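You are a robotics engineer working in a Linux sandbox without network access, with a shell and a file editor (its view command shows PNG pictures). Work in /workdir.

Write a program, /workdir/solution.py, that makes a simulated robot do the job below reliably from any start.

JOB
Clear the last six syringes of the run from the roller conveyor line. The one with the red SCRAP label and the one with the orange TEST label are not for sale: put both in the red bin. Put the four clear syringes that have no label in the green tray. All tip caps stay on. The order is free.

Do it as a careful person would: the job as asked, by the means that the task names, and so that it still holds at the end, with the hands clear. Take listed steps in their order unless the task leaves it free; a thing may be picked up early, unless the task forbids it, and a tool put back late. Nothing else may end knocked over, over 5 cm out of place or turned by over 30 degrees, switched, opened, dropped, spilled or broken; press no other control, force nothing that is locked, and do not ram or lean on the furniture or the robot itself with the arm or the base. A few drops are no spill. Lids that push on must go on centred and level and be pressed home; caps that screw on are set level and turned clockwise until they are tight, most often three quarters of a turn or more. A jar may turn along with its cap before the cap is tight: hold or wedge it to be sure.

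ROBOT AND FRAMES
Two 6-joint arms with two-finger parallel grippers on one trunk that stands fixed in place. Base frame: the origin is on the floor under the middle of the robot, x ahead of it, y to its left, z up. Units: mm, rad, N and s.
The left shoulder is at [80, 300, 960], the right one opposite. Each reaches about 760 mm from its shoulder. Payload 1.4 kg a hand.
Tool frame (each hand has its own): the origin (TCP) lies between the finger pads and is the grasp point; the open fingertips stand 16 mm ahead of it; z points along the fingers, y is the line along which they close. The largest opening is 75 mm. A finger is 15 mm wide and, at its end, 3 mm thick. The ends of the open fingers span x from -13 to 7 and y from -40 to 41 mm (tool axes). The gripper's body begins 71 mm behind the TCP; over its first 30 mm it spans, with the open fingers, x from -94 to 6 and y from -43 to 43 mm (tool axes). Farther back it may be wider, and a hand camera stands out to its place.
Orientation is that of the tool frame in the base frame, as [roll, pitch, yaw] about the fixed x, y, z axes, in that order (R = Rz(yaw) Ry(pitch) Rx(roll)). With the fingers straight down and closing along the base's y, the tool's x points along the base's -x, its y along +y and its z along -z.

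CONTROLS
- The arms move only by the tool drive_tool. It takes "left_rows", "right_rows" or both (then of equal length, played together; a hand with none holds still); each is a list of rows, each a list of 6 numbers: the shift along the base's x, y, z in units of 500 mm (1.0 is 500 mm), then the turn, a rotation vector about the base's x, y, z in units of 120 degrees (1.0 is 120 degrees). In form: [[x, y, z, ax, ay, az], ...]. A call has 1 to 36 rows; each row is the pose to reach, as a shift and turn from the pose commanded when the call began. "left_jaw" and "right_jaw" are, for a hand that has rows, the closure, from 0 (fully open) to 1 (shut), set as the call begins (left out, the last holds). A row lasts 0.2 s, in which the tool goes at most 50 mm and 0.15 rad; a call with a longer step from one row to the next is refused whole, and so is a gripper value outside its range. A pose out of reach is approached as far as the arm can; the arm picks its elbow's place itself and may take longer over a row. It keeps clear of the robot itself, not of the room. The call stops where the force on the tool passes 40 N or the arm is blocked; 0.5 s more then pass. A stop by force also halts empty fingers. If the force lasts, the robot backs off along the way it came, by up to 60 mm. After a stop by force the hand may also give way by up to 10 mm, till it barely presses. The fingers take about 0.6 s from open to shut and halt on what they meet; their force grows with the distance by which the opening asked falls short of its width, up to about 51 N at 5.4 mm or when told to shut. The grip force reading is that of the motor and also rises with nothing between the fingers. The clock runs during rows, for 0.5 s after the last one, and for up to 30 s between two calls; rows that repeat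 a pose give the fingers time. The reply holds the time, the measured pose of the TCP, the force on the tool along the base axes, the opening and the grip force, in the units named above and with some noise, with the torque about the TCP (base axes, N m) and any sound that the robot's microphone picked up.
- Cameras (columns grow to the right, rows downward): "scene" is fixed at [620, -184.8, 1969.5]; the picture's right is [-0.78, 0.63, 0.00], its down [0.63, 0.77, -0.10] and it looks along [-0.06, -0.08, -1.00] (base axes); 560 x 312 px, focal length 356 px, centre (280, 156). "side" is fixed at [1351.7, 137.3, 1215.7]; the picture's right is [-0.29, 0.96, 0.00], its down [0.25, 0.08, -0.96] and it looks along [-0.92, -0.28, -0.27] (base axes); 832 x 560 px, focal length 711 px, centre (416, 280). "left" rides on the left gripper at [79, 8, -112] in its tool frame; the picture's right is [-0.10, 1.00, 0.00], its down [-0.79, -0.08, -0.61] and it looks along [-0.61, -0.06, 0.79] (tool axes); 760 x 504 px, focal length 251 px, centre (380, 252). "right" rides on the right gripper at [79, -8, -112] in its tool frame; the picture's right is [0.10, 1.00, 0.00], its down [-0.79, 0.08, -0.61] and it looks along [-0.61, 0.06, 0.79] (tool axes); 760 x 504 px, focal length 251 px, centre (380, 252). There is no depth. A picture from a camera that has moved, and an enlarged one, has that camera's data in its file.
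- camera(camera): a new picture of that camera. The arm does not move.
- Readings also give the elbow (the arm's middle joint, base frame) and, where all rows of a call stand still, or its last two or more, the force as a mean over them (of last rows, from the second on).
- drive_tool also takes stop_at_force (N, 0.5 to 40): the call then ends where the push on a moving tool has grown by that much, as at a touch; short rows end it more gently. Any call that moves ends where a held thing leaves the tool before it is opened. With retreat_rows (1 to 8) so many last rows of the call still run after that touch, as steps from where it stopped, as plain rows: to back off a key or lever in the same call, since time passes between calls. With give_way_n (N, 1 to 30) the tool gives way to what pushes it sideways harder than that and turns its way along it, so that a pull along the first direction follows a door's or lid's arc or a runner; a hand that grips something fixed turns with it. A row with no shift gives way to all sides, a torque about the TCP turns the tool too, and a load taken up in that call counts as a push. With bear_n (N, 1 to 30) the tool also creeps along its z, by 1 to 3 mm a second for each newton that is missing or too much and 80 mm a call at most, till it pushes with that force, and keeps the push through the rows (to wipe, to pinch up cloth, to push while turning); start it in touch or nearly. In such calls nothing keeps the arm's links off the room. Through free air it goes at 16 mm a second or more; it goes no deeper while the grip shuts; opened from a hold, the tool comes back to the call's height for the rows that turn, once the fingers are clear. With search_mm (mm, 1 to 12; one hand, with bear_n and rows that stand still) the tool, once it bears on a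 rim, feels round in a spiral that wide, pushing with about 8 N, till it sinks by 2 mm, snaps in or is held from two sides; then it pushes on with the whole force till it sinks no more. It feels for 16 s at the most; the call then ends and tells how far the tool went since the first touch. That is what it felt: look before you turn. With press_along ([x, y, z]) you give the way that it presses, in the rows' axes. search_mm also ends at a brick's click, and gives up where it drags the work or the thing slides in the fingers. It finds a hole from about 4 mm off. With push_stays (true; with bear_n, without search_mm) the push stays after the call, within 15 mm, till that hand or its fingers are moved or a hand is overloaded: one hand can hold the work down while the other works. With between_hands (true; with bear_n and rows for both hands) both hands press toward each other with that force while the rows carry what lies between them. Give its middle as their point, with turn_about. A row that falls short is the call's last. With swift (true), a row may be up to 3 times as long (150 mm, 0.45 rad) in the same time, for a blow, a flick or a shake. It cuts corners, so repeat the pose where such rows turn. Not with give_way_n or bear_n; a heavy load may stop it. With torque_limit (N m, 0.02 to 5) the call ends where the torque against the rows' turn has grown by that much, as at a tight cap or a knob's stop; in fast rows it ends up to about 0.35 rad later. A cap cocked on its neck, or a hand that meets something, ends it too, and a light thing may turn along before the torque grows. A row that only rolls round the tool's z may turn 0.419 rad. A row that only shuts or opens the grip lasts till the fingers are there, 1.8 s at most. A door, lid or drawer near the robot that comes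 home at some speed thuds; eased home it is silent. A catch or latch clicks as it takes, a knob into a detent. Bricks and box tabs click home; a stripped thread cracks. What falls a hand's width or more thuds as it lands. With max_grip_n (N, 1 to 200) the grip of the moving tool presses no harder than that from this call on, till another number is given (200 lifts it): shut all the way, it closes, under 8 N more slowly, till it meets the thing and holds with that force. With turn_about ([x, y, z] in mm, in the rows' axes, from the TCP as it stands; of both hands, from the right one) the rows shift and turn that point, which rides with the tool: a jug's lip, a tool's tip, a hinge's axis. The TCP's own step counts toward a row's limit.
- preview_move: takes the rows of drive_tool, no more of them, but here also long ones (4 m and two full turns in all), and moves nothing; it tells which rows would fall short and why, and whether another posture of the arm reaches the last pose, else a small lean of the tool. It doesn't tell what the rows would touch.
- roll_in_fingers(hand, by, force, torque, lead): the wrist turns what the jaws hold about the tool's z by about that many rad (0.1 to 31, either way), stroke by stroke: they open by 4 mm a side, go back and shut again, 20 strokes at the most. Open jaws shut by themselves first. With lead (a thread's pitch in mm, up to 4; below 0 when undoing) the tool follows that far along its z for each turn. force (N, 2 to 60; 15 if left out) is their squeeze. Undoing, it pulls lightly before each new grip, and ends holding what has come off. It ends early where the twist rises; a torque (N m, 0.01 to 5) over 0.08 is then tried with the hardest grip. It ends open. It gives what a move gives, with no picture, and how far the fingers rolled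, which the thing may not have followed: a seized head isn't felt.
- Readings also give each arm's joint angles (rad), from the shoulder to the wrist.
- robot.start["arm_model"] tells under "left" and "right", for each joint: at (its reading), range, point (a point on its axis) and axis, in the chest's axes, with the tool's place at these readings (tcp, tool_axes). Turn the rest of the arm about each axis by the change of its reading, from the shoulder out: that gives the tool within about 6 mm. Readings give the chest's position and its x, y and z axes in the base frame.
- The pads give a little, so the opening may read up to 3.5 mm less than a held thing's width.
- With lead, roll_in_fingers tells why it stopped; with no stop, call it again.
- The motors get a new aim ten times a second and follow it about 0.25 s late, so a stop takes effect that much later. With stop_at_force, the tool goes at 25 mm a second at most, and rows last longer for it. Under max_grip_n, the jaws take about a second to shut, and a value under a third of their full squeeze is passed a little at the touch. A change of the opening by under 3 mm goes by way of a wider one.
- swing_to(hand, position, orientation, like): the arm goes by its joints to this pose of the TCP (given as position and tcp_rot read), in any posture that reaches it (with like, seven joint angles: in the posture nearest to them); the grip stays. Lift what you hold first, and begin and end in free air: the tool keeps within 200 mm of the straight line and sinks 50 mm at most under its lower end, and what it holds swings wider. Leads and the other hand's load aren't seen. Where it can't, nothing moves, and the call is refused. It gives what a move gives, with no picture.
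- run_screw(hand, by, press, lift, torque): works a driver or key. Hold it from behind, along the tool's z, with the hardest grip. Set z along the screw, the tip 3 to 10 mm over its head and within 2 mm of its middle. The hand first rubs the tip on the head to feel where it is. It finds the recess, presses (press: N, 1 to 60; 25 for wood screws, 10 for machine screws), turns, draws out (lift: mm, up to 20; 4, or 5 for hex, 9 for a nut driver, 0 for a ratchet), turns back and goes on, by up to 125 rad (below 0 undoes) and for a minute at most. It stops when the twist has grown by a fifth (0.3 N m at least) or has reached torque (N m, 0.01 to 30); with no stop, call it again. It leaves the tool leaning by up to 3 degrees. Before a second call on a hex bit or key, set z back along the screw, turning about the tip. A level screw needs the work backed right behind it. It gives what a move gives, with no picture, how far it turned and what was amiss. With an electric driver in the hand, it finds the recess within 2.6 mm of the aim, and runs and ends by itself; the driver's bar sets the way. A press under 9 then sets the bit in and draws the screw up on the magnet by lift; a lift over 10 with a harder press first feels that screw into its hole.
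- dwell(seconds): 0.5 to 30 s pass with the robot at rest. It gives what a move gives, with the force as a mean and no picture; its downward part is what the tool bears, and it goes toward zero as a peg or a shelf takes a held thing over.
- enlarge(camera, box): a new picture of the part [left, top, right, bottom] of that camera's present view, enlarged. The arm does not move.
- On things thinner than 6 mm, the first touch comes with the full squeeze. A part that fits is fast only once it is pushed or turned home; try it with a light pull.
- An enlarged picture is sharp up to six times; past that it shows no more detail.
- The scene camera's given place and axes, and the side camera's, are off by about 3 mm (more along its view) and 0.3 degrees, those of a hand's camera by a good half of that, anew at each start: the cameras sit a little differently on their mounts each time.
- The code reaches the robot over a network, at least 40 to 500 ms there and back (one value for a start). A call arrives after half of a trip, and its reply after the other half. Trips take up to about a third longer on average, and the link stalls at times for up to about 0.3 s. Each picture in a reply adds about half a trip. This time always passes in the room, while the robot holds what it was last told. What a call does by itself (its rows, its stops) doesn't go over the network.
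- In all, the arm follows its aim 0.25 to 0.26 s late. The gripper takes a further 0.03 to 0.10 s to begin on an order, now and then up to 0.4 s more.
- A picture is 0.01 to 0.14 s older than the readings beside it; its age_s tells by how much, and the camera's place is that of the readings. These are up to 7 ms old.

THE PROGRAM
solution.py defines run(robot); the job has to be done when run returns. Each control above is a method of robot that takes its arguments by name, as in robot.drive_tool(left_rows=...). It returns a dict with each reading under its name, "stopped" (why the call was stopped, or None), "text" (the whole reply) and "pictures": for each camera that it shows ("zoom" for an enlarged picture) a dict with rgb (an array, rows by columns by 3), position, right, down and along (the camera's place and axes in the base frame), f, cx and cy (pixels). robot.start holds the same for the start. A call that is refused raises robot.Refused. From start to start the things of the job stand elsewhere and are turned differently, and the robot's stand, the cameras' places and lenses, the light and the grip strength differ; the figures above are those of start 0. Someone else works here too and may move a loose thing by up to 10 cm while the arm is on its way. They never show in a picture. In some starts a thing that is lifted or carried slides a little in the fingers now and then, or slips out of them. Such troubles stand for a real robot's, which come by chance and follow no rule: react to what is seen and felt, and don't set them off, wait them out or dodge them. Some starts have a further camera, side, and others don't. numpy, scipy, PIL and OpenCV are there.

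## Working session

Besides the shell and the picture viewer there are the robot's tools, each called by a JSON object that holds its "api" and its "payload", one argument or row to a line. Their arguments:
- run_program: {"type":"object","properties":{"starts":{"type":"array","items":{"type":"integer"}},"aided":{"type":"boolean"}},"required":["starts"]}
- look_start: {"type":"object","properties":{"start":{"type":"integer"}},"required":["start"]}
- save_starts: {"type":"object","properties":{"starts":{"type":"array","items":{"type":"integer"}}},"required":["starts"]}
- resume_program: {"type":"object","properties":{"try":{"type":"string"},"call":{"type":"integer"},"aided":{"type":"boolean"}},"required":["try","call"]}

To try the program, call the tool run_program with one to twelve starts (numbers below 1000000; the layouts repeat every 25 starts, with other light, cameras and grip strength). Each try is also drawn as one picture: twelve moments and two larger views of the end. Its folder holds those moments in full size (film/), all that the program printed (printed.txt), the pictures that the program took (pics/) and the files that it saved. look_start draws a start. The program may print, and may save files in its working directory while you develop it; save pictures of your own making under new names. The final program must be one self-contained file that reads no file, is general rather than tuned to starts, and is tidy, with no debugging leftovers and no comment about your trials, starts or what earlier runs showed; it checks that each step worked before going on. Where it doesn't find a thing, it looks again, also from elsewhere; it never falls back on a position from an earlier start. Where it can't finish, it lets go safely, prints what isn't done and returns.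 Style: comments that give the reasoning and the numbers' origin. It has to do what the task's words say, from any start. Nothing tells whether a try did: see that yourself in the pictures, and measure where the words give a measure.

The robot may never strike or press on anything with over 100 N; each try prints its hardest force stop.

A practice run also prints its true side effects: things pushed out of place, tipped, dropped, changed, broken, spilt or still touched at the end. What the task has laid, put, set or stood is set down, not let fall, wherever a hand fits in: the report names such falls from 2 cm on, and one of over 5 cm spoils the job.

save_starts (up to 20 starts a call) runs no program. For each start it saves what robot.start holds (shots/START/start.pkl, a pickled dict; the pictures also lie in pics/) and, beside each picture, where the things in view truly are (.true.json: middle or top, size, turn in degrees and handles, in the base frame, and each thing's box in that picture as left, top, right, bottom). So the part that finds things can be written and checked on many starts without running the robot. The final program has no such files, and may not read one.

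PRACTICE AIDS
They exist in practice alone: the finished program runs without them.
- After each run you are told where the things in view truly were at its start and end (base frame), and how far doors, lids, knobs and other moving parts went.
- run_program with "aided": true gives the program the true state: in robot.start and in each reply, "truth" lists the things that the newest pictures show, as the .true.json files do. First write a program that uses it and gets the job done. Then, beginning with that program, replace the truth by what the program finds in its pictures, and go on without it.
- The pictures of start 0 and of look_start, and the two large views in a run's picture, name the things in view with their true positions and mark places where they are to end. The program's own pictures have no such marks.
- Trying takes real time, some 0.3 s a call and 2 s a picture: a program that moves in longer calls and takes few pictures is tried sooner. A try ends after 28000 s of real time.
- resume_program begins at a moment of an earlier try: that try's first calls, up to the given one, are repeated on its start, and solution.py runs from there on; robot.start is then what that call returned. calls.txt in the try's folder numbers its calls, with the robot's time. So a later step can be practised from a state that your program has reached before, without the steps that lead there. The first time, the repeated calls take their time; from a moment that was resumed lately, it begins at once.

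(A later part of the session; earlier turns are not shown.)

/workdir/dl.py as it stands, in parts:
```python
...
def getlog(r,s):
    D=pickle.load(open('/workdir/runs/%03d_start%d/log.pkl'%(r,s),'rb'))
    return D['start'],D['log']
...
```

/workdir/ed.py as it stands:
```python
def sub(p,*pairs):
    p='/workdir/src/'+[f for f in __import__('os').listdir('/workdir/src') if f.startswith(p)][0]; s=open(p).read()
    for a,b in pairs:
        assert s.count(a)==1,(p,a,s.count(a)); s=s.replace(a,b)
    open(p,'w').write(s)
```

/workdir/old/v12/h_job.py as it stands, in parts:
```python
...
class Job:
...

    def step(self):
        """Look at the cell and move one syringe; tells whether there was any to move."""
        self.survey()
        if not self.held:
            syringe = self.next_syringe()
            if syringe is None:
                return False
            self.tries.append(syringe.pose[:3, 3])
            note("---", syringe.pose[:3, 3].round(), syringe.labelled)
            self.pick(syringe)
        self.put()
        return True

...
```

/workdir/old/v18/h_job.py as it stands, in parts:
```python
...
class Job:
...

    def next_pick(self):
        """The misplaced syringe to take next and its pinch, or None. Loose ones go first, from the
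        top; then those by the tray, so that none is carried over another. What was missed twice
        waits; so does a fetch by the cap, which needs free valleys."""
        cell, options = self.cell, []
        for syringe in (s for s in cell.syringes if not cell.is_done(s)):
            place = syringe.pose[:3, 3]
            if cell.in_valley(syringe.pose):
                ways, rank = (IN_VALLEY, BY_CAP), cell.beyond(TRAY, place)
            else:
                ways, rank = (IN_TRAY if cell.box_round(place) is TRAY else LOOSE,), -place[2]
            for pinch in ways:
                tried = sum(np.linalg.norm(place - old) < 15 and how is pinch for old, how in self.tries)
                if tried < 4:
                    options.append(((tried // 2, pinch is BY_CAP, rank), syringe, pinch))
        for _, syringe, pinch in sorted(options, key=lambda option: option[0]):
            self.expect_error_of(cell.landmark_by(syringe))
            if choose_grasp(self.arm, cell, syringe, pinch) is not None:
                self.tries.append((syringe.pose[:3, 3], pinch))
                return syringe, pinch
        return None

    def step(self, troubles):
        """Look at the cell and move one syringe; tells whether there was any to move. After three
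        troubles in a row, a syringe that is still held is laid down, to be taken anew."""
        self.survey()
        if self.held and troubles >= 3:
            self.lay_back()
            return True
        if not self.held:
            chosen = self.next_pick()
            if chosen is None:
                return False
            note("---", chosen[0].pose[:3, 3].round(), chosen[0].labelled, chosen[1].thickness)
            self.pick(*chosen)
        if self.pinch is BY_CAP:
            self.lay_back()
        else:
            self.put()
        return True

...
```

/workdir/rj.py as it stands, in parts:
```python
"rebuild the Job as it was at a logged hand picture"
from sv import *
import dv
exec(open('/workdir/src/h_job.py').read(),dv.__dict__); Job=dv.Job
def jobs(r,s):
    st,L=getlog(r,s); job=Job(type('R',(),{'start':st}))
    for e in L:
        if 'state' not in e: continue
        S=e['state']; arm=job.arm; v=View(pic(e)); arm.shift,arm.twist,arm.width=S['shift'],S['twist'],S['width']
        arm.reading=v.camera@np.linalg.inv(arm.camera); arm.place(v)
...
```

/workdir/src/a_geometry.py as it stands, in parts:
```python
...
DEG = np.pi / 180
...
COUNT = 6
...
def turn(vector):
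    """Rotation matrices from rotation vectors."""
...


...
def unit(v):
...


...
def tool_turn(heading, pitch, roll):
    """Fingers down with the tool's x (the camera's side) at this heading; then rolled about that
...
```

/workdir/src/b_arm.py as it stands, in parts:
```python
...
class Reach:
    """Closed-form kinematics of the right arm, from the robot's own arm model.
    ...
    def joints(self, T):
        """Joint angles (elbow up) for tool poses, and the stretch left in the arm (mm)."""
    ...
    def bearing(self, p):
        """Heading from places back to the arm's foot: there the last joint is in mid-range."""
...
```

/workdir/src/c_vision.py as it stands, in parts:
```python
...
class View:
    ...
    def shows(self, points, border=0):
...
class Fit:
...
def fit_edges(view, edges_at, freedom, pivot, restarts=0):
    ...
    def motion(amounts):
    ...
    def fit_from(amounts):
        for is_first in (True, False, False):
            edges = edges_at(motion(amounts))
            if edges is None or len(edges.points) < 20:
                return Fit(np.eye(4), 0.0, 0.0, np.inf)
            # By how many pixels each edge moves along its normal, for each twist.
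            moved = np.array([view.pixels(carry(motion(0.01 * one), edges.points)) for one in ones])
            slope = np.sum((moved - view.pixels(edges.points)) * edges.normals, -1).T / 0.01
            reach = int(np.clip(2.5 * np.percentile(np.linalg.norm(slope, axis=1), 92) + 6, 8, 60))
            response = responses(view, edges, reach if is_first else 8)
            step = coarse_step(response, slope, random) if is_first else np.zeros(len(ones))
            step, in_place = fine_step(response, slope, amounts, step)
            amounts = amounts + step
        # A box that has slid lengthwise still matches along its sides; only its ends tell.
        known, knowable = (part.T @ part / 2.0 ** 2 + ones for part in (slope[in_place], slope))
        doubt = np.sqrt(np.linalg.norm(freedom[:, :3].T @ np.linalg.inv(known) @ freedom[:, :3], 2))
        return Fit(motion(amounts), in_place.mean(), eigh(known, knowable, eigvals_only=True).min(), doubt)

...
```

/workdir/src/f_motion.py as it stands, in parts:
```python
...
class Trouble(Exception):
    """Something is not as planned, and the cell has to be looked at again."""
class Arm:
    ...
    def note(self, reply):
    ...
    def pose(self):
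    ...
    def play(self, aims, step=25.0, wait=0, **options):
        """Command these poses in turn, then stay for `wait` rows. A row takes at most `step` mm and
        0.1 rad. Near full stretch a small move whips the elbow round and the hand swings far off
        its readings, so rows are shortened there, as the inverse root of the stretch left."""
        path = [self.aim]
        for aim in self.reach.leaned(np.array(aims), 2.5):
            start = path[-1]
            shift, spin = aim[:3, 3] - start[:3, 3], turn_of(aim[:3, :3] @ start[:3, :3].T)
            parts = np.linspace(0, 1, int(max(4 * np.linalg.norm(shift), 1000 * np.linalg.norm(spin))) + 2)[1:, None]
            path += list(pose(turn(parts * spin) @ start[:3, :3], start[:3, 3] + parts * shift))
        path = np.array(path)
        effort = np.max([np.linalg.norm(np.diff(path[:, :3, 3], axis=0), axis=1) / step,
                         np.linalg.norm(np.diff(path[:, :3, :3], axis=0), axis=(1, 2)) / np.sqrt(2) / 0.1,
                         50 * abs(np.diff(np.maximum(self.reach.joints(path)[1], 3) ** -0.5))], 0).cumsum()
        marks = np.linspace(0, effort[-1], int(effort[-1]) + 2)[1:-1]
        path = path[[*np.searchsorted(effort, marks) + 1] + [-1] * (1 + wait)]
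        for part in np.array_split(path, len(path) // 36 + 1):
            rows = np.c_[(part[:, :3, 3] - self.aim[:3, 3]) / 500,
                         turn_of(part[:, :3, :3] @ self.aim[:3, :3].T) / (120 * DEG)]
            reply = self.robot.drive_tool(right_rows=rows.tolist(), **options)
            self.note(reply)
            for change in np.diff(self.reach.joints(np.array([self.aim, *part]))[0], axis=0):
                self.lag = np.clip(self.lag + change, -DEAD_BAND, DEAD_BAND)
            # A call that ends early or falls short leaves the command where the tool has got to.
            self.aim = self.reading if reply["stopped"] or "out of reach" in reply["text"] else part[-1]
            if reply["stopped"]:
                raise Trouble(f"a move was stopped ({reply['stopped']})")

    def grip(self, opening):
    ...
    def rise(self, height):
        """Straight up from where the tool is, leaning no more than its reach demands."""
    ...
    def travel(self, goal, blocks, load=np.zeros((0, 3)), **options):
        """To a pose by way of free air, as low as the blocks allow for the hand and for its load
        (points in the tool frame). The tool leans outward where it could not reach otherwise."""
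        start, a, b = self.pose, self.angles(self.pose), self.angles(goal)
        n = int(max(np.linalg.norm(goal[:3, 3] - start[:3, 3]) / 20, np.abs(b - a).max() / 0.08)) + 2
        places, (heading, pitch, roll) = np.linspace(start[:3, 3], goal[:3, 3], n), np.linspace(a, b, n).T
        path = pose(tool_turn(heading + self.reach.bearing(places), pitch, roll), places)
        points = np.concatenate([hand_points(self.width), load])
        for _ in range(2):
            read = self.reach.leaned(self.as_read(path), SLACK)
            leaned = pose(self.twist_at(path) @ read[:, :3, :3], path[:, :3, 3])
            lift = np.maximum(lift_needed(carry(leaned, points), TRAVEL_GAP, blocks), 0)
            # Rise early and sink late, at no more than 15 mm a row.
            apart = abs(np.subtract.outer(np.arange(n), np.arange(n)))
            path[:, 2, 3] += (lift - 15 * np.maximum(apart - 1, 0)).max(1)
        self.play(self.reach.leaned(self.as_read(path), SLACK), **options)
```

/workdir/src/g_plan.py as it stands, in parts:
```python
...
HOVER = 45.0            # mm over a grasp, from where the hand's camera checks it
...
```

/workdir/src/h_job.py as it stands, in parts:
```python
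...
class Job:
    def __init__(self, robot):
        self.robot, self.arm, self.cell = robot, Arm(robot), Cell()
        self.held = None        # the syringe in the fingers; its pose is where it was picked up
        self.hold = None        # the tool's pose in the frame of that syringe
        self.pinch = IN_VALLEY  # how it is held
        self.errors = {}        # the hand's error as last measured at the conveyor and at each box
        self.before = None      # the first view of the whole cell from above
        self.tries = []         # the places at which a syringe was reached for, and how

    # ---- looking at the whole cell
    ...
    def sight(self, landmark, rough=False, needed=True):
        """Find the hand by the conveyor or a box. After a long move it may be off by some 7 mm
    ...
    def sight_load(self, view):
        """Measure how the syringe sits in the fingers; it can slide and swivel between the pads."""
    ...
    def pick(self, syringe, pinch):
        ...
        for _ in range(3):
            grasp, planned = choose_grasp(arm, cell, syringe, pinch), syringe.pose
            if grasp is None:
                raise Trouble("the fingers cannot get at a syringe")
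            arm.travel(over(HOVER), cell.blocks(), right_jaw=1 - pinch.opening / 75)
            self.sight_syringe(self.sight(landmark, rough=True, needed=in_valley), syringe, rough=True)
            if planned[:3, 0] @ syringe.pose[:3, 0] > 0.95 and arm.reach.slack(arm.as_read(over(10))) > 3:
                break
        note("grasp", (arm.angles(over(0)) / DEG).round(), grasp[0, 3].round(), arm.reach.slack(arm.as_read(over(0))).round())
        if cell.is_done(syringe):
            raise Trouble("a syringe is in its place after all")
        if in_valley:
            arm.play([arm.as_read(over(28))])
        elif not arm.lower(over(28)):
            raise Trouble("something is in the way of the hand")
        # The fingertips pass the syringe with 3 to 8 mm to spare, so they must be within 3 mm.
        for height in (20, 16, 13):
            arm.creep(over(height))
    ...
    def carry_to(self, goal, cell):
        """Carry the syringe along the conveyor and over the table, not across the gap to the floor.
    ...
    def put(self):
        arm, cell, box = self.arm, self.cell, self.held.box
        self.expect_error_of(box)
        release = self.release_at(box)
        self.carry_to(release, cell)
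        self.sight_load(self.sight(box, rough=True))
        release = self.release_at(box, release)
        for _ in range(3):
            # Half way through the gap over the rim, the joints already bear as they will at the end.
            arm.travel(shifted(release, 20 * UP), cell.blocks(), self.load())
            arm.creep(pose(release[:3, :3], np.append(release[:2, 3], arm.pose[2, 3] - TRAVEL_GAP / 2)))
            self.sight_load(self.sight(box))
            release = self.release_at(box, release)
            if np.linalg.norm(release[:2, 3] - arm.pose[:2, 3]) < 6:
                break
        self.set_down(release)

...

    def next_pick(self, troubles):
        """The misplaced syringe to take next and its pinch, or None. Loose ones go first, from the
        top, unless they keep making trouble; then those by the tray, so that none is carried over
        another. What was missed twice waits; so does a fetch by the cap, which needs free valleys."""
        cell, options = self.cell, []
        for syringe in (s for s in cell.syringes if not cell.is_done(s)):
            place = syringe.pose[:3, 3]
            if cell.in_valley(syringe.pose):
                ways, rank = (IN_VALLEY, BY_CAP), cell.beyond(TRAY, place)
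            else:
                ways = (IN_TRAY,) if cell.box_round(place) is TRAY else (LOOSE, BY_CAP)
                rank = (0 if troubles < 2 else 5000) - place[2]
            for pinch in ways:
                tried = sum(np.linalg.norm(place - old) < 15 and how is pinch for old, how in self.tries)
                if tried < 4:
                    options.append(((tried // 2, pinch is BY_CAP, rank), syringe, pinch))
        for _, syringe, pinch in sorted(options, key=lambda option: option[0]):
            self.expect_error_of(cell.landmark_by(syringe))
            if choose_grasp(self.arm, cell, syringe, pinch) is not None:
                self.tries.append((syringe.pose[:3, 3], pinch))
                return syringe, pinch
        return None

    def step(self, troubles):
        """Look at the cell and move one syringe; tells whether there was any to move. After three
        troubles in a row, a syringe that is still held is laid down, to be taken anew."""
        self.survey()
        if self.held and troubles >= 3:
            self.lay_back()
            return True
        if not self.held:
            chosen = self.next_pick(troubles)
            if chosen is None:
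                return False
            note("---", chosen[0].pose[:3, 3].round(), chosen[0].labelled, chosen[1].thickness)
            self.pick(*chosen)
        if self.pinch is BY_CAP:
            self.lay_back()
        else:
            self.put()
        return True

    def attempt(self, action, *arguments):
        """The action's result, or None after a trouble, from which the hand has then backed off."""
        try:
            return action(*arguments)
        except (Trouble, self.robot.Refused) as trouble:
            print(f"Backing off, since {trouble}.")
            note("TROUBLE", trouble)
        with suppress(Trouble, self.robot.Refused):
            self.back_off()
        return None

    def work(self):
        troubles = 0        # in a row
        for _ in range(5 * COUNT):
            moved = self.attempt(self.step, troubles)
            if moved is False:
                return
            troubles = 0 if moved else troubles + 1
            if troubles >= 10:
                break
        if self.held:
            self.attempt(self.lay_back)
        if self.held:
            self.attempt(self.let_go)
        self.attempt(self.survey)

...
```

```bash
cd /workdir; python - <<'E'
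from rj import *
st,L=getlog(20,20); print([e['text'][400:] for e in L if e['n'] in(234,236,79)])
st,L=getlog(18,23); print([e['text'][500:] for e in L if e['n']==395])
# smallest joint-2 angle and radius in nominal runs
for d in sorted(glob.glob('runs/01[79]_start*')):
    r,s=int(d[5:8]),int(d.split('start')[1]); st,L=getlog(r,s); R=Reach(st); aim=rd(st); m=[]
    for e in L:
        if e['name']=='drive_tool':
            rows=np.array(e['kw']['right_rows']); P=pose(turn(rows[:,3:]*120*DEG)@aim[:3,:3],aim[:3,3]+rows[:,:3]*500); aim=P[-1] if not e['stopped'] else rd(e)
            q=R.joints(P)[0]; m+=list(np.c_[q[:,1],q[:,2],np.linalg.norm((P[:,:3,3]-R.foot)[:,:2],axis=1),np.linalg.norm(((P@R.camera if 0 else P)[:,:3,:3]@np.array([85,-8,-120.])+P[:,:3,3]-R.foot)[:,:2],axis=1)])
    m=np.array(m); print(r,s,'q2 min %.2f q3 max %.2f r min %.0f cam r min %.0f'%(m[:,0].min(),m[:,1].max(),m[:,2].min(),m[:,3].min()))
E
```

```text
[".6]\nright_moment: [-0.05, -0.2, -0.05]\nright_width: 32.1\nright_finger_force: 0.1\nright_joint angles: [-0.274, 1.093, 0.0, 0.284, 1.466, 1.267, -1.63]\nright_elbow: [304.2, -367.8, 1080.6]\nright hand out of reach, approached as far as the arm can: row 27 (row 27: joint 4 at its end (1 is at the shoulder); short by 0.0 mm and 0.105 rad)\nright joints allow a turn about the tool's z of: [0.0, -0.349]\nchest position: [-0.0, -0.0, 959.9]\nchest axes: [[1.0, 0.0, 0.0], [0.0, 1.0, 0.0], [0.0, 0.0, 1.0]]", "9]\nright_moment: [0.02, 0.05, -0.06]\nright_width: 33.8\nright_finger_force: 0.1\nright_joint angles: [-0.316, -0.88, 0.0, 2.381, 1.089, 1.721, 0.307]\nright_elbow: [-113.9, -243.6, 1130.3]\nright hand out of reach, approached as far as the arm can: row 18 (row 18: the arm would meet the robot's body; short by 12.0 mm and 0.07 rad)\nright joints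 allow a turn about the tool's z of: [1.745, 0.0]\nchest position: [-0.0, -0.0, 959.9]\nchest axes: [[1.0, 0.0, 0.0], [0.0, 1.0, 0.0], [0.0, 0.0, 1.0]]", "]\nright_moment: [0.07, 0.02, -0.03]\nright_width: 33.8\nright_finger_force: 0.0\nright_joint angles: [-0.318, -0.88, 0.0, 2.381, 1.089, 1.723, 0.307]\nright_elbow: [-113.9, -243.6, 1130.3]\nright hand out of reach, approached as far as the arm can: row 1 (row 1: the arm would meet the robot's body; short by 21.0 mm and 0.087 rad)\nright joints allow a turn about the tool's z of: [1.745, 0.0]\nchest position: [-0.0, -0.0, 959.9]\nchest axes: [[1.0, 0.0, 0.0], [0.0, 1.0, 0.0], [0.0, 0.0, 1.0]]"]
[": [-0.281, 0.731, 0.0, 0.976, 1.197, 1.946, 2.053]\nright_elbow: [249.5, -352.0, 1157.3]\nright hand out of reach, approached as far as the arm can: row 25 (row 25: joint 6 at its end (1 is at the shoulder); short by 2.0 mm and 0.087 rad)\nright joints allow a turn about the tool's z of: [0.0, -0.873]\nchest position: [0.1, -0.0, 960.0]\nchest axes: [[1.0, 0.0, 0.0], [0.0, 1.0, 0.0], [0.0, 0.0, 1.0]]"]
17 55 q2 min -0.67 q3 max 2.43 r min 152 cam r min 45
17 56 q2 min -0.76 q3 max 2.44 r min 148 cam r min 18
17 57 q2 min -0.75 q3 max 2.43 r min 150 cam r min 23
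17 58 q2 min -0.72 q3 max 2.47 r min 152 cam r min 37
17 59 q2 min -0.53 q3 max 2.16 r min 152 cam r min 57
17 60 q2 min -0.73 q3 max 2.47 r min 152 cam r min 38
17 61 q2 min -0.61 q3 max 2.22 r min 151 cam r min 33
17 62 q2 min -0.64 q3 max 2.43 r min 152 cam r min 54
17 64 q2 min -0.84 q3 max 2.28 r min 102 cam r min 23
17 65 q2 min -0.83 q3 max 2.42 r min 119 cam r min 22
17 66 q2 min -0.71 q3 max 2.42 r min 152 cam r min 30
17 67 q2 min -0.66 q3 max 2.44 r min 152 cam r min 40
19 125 q2 min -0.55 q3 max 2.20 r min 206 cam r min 75
19 138 q2 min -0.53 q3 max 2.21 r min 206 cam r min 76
19 70 q2 min -0.83 q3 max 2.45 r min 127 cam r min 25
19 72 q2 min -0.74 q3 max 2.31 r min 127 cam r min 26
19 73 q2 min -0.66 q3 max 2.26 r min 127 cam r min 53
19 76 q2 min -0.66 q3 max 2.39 r min 127 cam r min 47
19 81 q2 min -0.88 q3 max 2.45 r min 123 cam r min 3
19 85 q2 min -0.86 q3 max 2.47 r min 127 cam r min 12
```

```bash
cd /workdir; python - <<'E'
from ed import sub
sub('c',('''        # A box that has slid lengthwise still matches along its sides; only its ends tell.
        known, knowable = (part.T @ part / 2.0 ** 2 + ones for part in (slope[in_place], slope))
''','''        # An edge that is missed by the picture's border may lie just outside it.
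        counted = in_place | view.shows(edges.points, 25)
        # A box that has slid lengthwise still matches along its sides; only its ends tell.
        known, knowable = (part.T @ part / 2.0 ** 2 + ones for part in (slope[in_place], slope[counted]))
'''),
('''        return Fit(motion(amounts), in_place.mean(), eigh(known, knowable, eigvals_only=True).min(), doubt)''',
'''        weakest = eigh(known, knowable, eigvals_only=True).min()
        return Fit(motion(amounts), in_place.sum() / max(counted.sum(), 20), weakest, doubt)'''))
sub('f',('''            self.aim = self.reading if reply["stopped"] or "out of reach" in reply["text"] else part[-1]
            if reply["stopped"]:
                raise Trouble(f"a move was stopped ({reply['stopped']})")
''','''            fell_short = "out of reach" in reply["text"]
            self.aim = self.reading if reply["stopped"] or fell_short else part[-1]
            if reply["stopped"]:
                raise Trouble(f"a move was stopped ({reply['stopped']})")
            if np.linalg.norm(self.aim[:3, 3] - part[-1, :3, 3]) > 25:
                raise Trouble("a move fell short")
'''),
('''        path = pose(tool_turn(heading + self.reach.bearing(places), pitch, roll), places)
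''','''        # The way bends round the arm's foot; nearer to it, the elbow would swing into the trunk.
        outward = (places - self.reach.foot) * [1, 1, 0]
        radius = np.linalg.norm(outward, axis=1, keepdims=True)
        places += unit(outward) * np.maximum(min(radius[[0, -1]].min(), 260) - radius, 0)
        path = pose(tool_turn(heading + self.reach.bearing(places), pitch, roll), places)
'''))
sub('h',('''        self.tries = []         # the places at which a syringe was reached for, and how
''','''        self.misses = []        # the places at which a syringe was reached for in vain, and how
        self.troubles = 0       # how many steps in a row have gone wrong
'''),
('''                break
        note("grasp"''','''                break
        else:
            raise Trouble("it is unclear how a syringe lies")
        note("grasp"'''),
('''        self.carry_to(release, cell)
        self.sight_load(self.sight(box, rough=True))
''','''        self.carry_to(release, cell)
        try:
            view = self.sight(box, rough=True)
        except Trouble:
            # From higher up, more of the box is in view.
            arm.rise(HOVER)
            view = self.sight(box, rough=True)
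        self.sight_load(view)
'''),
('''            self.sight_load(self.sight(box))
''','''            # If this closer look keeps failing, the one from above has to do.
            self.sight_load(self.sight(box, needed=self.troubles < 2))
'''),
('    def next_pick(self, troubles):','    def next_pick(self):'),
('(0 if troubles < 2 else 5000)','(0 if self.troubles < 2 else 5000)'),
('''                tried = sum(np.linalg.norm(place - old) < 15 and how is pinch for old, how in self.tries)
                if tried < 4:
                    options.append(((tried // 2, pinch''','''                missed = sum(np.linalg.norm(place - old) < 15 and how is pinch for old, how in self.misses)
                if missed < 4:
                    options.append(((missed // 2, pinch'''),
('''                self.tries.append((syringe.pose[:3, 3], pinch))
''',''),
('    def step(self, troubles):','    def step(self):'),
('self.held and troubles >= 3','self.held and self.troubles >= 3'),
('''            chosen = self.next_pick(troubles)
            if chosen is None:
                return False
''','''            chosen = self.next_pick()
            if chosen is None:
                return False
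'''),
('''            self.pick(*chosen)
''','''            syringe, pinch = chosen
            self.misses.append((syringe.pose[:3, 3], pinch))    # until it is in the fingers
            self.pick(syringe, pinch)
            self.misses.pop()
'''),
('''    def attempt(self, action, *arguments):''','''    def attempt(self, action):'''),
('return action(*arguments)','return action()'),
('''        troubles = 0        # in a row
        for _ in range(5 * COUNT):
            moved = self.attempt(self.step, troubles)
            if moved is False:
                return
            troubles = 0 if moved else troubles + 1
            if troubles >= 10:
''','''        for _ in range(6 * COUNT):
            moved = self.attempt(self.step)
            if moved is False:
                return
            self.troubles = 0 if moved else self.troubles + 1
            if self.troubles >= 10:
'''))
E
python t_conv.py 20:25 20:13 19:125 19:138 19:76 19:73 17:61 | grep -v 'tray z 9.. [01].[0-9]* [01].[5-90]. doubt [23]'; python t6.py 20:5:1,2,8 20:20:1,2,3,4,9,10 -p
```

```text
   OFF 25 122 [ 1.    1.   11.09  2.57  0.95  0.89  1.97]
   OFF 25 151 [ 1.    1.   15.86  2.47  0.96  0.88  1.95]
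   OFF 25 152 [1.   1.   5.5  1.39 0.88 0.65 0.72]
   OFF 25 154 [1.   1.   8.7  2.36 0.92 0.76 2.12]
138 51 red bin z 976 1.00 1.00 doubt 2.7 [-0.4  0.6 -0.2]
138 93 green tray z 940 0.79 0.19 doubt 0.9 [-0.6  1.5 -0.2]
138 95 green tray z 920 0.79 0.46 doubt 0.5 [-1.   2.6  0.5]
61 7 red bin z 986 1.00 1.00 doubt 3.5 [ 0.8 -2.8  4. ]
61 9 red bin z 974 1.00 1.00 doubt 3.5 [-0.1  0.6  1. ]
   OFF 61 9 [1.   1.   5.6  2.85 1.   1.   3.84]
61 164 red bin z 971 1.00 1.00 doubt 2.2 [ 0.1  1.9 -0.4]
tray 108 accepted 1.0 err pct 50/90/98 [0.3 1.6 3.5] [0.1 0.3 0.8] doubt [1.4 2.6 3.  3.9]
bin 76 accepted 0.974 err pct 50/90/98 [ 0.6  3.1 10. ] [0.3 1.5 2.5] doubt [0.6 2.1 3.6 3.8]
22.136681079864502
20:5:1,2,8 1:VVVVVo[ 2 -5  7] 2:VVVVVo[ 2 -5  7] 6s
20:20:1,2,3,4,9,10 1:VVVVVD 2:VVVVDo[ 0  1 -6] 3:VVVVDo[-1  1 -6] 4:VVVVDo[-1  1 -6] 9:DDDVo[-2 -4 11]D 10:DDDo[-2 -4 11]DD 15s
```

View /workdir/view/a.png

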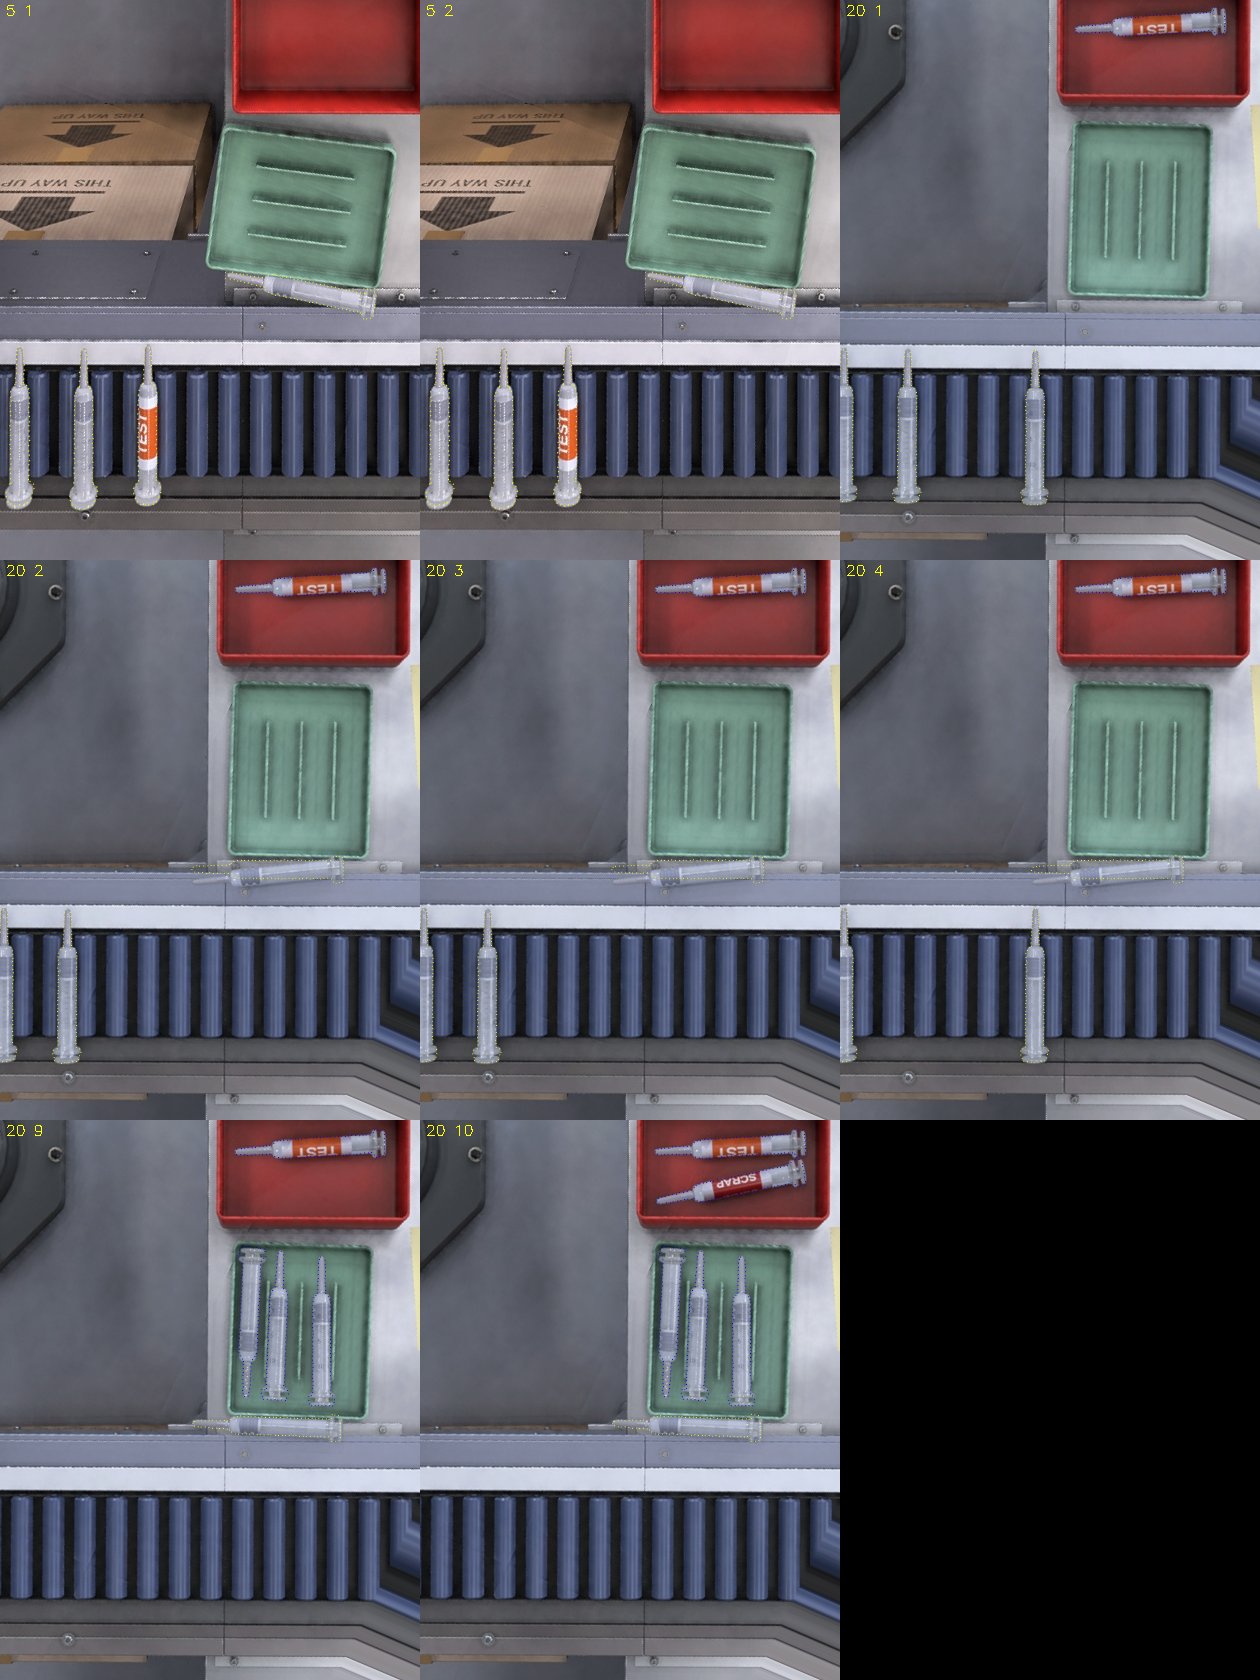

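```bash
cd /workdir; ls; wc -l src/*; cat mk.sh; cat dev.py
```

```text
calls.py
calls2.py
dev.py
dev_aided.py
dl.py
dv.py
e1.py
e2.py
e3.py
e4.py
e4s.py
ed.py
fits.py
fric.py
fric2.py
held.py
kin.py
lib.py
loads.py
mk.sh
mosaic.py
nn.sh
nudge.py
old
pics
reach.py
replay.py
rj.py
runs
shots
solution.py
src
start0
sv.py
t1.py
t2.py
t3.py
t4.py
t5.py
t6.py
t7.py
t8.py
t9.py
t_box.py
t_cast.py
t_conv.py
t_far.py
t_fb.py
t_fing.py
t_fit.py
t_lead.py
t_load.py
t_load2.py
t_load3.py
t_park.py
t_plan.py
t_reach.py
t_spot.py
t_survey.py
t_true.py
t_vis.py
tk.py
truth.py
tv.py
view
x_cap.py
x_drop.py
x_two.py
  107 src/a_geometry.py
  144 src/b_arm.py
  309 src/c_vision.py
  163 src/d_cell.py
  165 src/e_survey.py
  155 src/f_motion.py
  142 src/g_plan.py
  416 src/h_job.py
 1601 total
#!/bin/bash
cat src/*.py $@ > solution.py; python -m pyflakes solution.py 2>/dev/null; python -c "import ast;ast.parse(open('solution.py').read())"

# ---- development only
import pickle, time
LOG=[]; NOTE=[]; VERB=True
def note(*a):
    print('%5.1f'%NOW[0],*a,file=open('notes.txt','a'))
    if a[0] in ('CALL',): print('%5.1f'%NOW[0],*a)
NOW=[0.0]
class Spy:
    def __init__(s,r): s.r=r; s.start=r.start; s.Refused=r.Refused; s.truth=r.start.get('truth'); s.n=0
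    def __getattr__(s,name):
        def call(**kw):
            r=getattr(s.r,name)(**kw); s.n+=1
            NOW[0]=r.get('time',NOW[0])
            if r.get('truth'): s.truth=r['truth']
            e={k:v for k,v in r.items() if k!='pictures'}; e['pics']={k:{**p,'rgb':cv2.imencode('.jpg',p['rgb'],[cv2.IMWRITE_JPEG_QUALITY,95,cv2.IMWRITE_JPEG_SAMPLING_FACTOR,cv2.IMWRITE_JPEG_SAMPLING_FACTOR_444])[1]} for k,p in (r.get('pictures') or {}).items()}
            LOG.append(dict(n=s.n,name=name,kw=kw,**e))
            if r.get('stopped') or 'sound' in r.get('text','').lower() or 'hear' in r.get('text','').lower(): note('CALL',s.n,r.get('stopped'),r['text'][r['text'].find('heard'):][:60])
            return r
        return call
_fit=fit_edges; FITS=[]
def fit_edges(view,edges_at,freedom,pivot,restarts=0):
    import sys
    F=_fit(view,edges_at,freedom,pivot,restarts); who=sys._getframe(1).f_code.co_name
    if who in('locate_hand','fit_syringe'): who=sys._getframe(2).f_code.co_name+'*'
    if view.rgb.shape[1]>1000 or who.startswith('<gen'):
        if not who.startswith('<gen'): note(' fit -',who,'%.2f %.2f'%(F.support,F.weakest))
        return F
    im=view.rgb.copy(); e=edges_at(F.move)
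    if e is not None and len(e.points):
        for p,r in zip(view.pixels(e.points),responses(view,e,2)[:,1:4].max(1)): cv2.circle(im,tuple(np.int32(np.round(p))),1,(0,255,0) if r>.25 else (255,0,255),-1)
    txt='%s %.2f %.2f %s %s'%(who,F.support,F.weakest,(carry(F.move,pivot[None])[0]-pivot).round(1),np.degrees(turn_of(F.move[:3,:3])).round(1))
    cv2.imwrite('fit%03d.jpg'%len(FITS),cv2.putText(im[...,::-1].copy(),'%d '%len(FITS)+txt,(5,im.shape[0]-8),0,.5,(0,255,255),1)); note(' fit',len(FITS),txt); FITS.append(txt)
    return F
import copy
_look=Arm.look; JOB=[]; _init=Job.__init__
def init(s,r): JOB.append(s); _init(s,r)
def look(s):
    j=JOB[0]; v=_look(s); c=j.cell
    LOG[-1]['state']=copy.deepcopy(dict(shift=s.shift,twist=s.twist,width=s.width,hold=j.hold,held=j.held and (j.held.pose,j.held.labelled),line=c.line,boxes={b.name:T for b,T in c.boxes.items()},syr=[(y.pose,y.labelled) for y in c.syringes],fit=len(FITS))); return v
Arm.look=look; Job.__init__=init
_run=run
def run(robot):
    robot=Spy(robot)
    try: _run(robot)
    finally: pickle.dump(dict(start={k:v for k,v in robot.start.items()},log=LOG),open('log.pkl','wb'))
```

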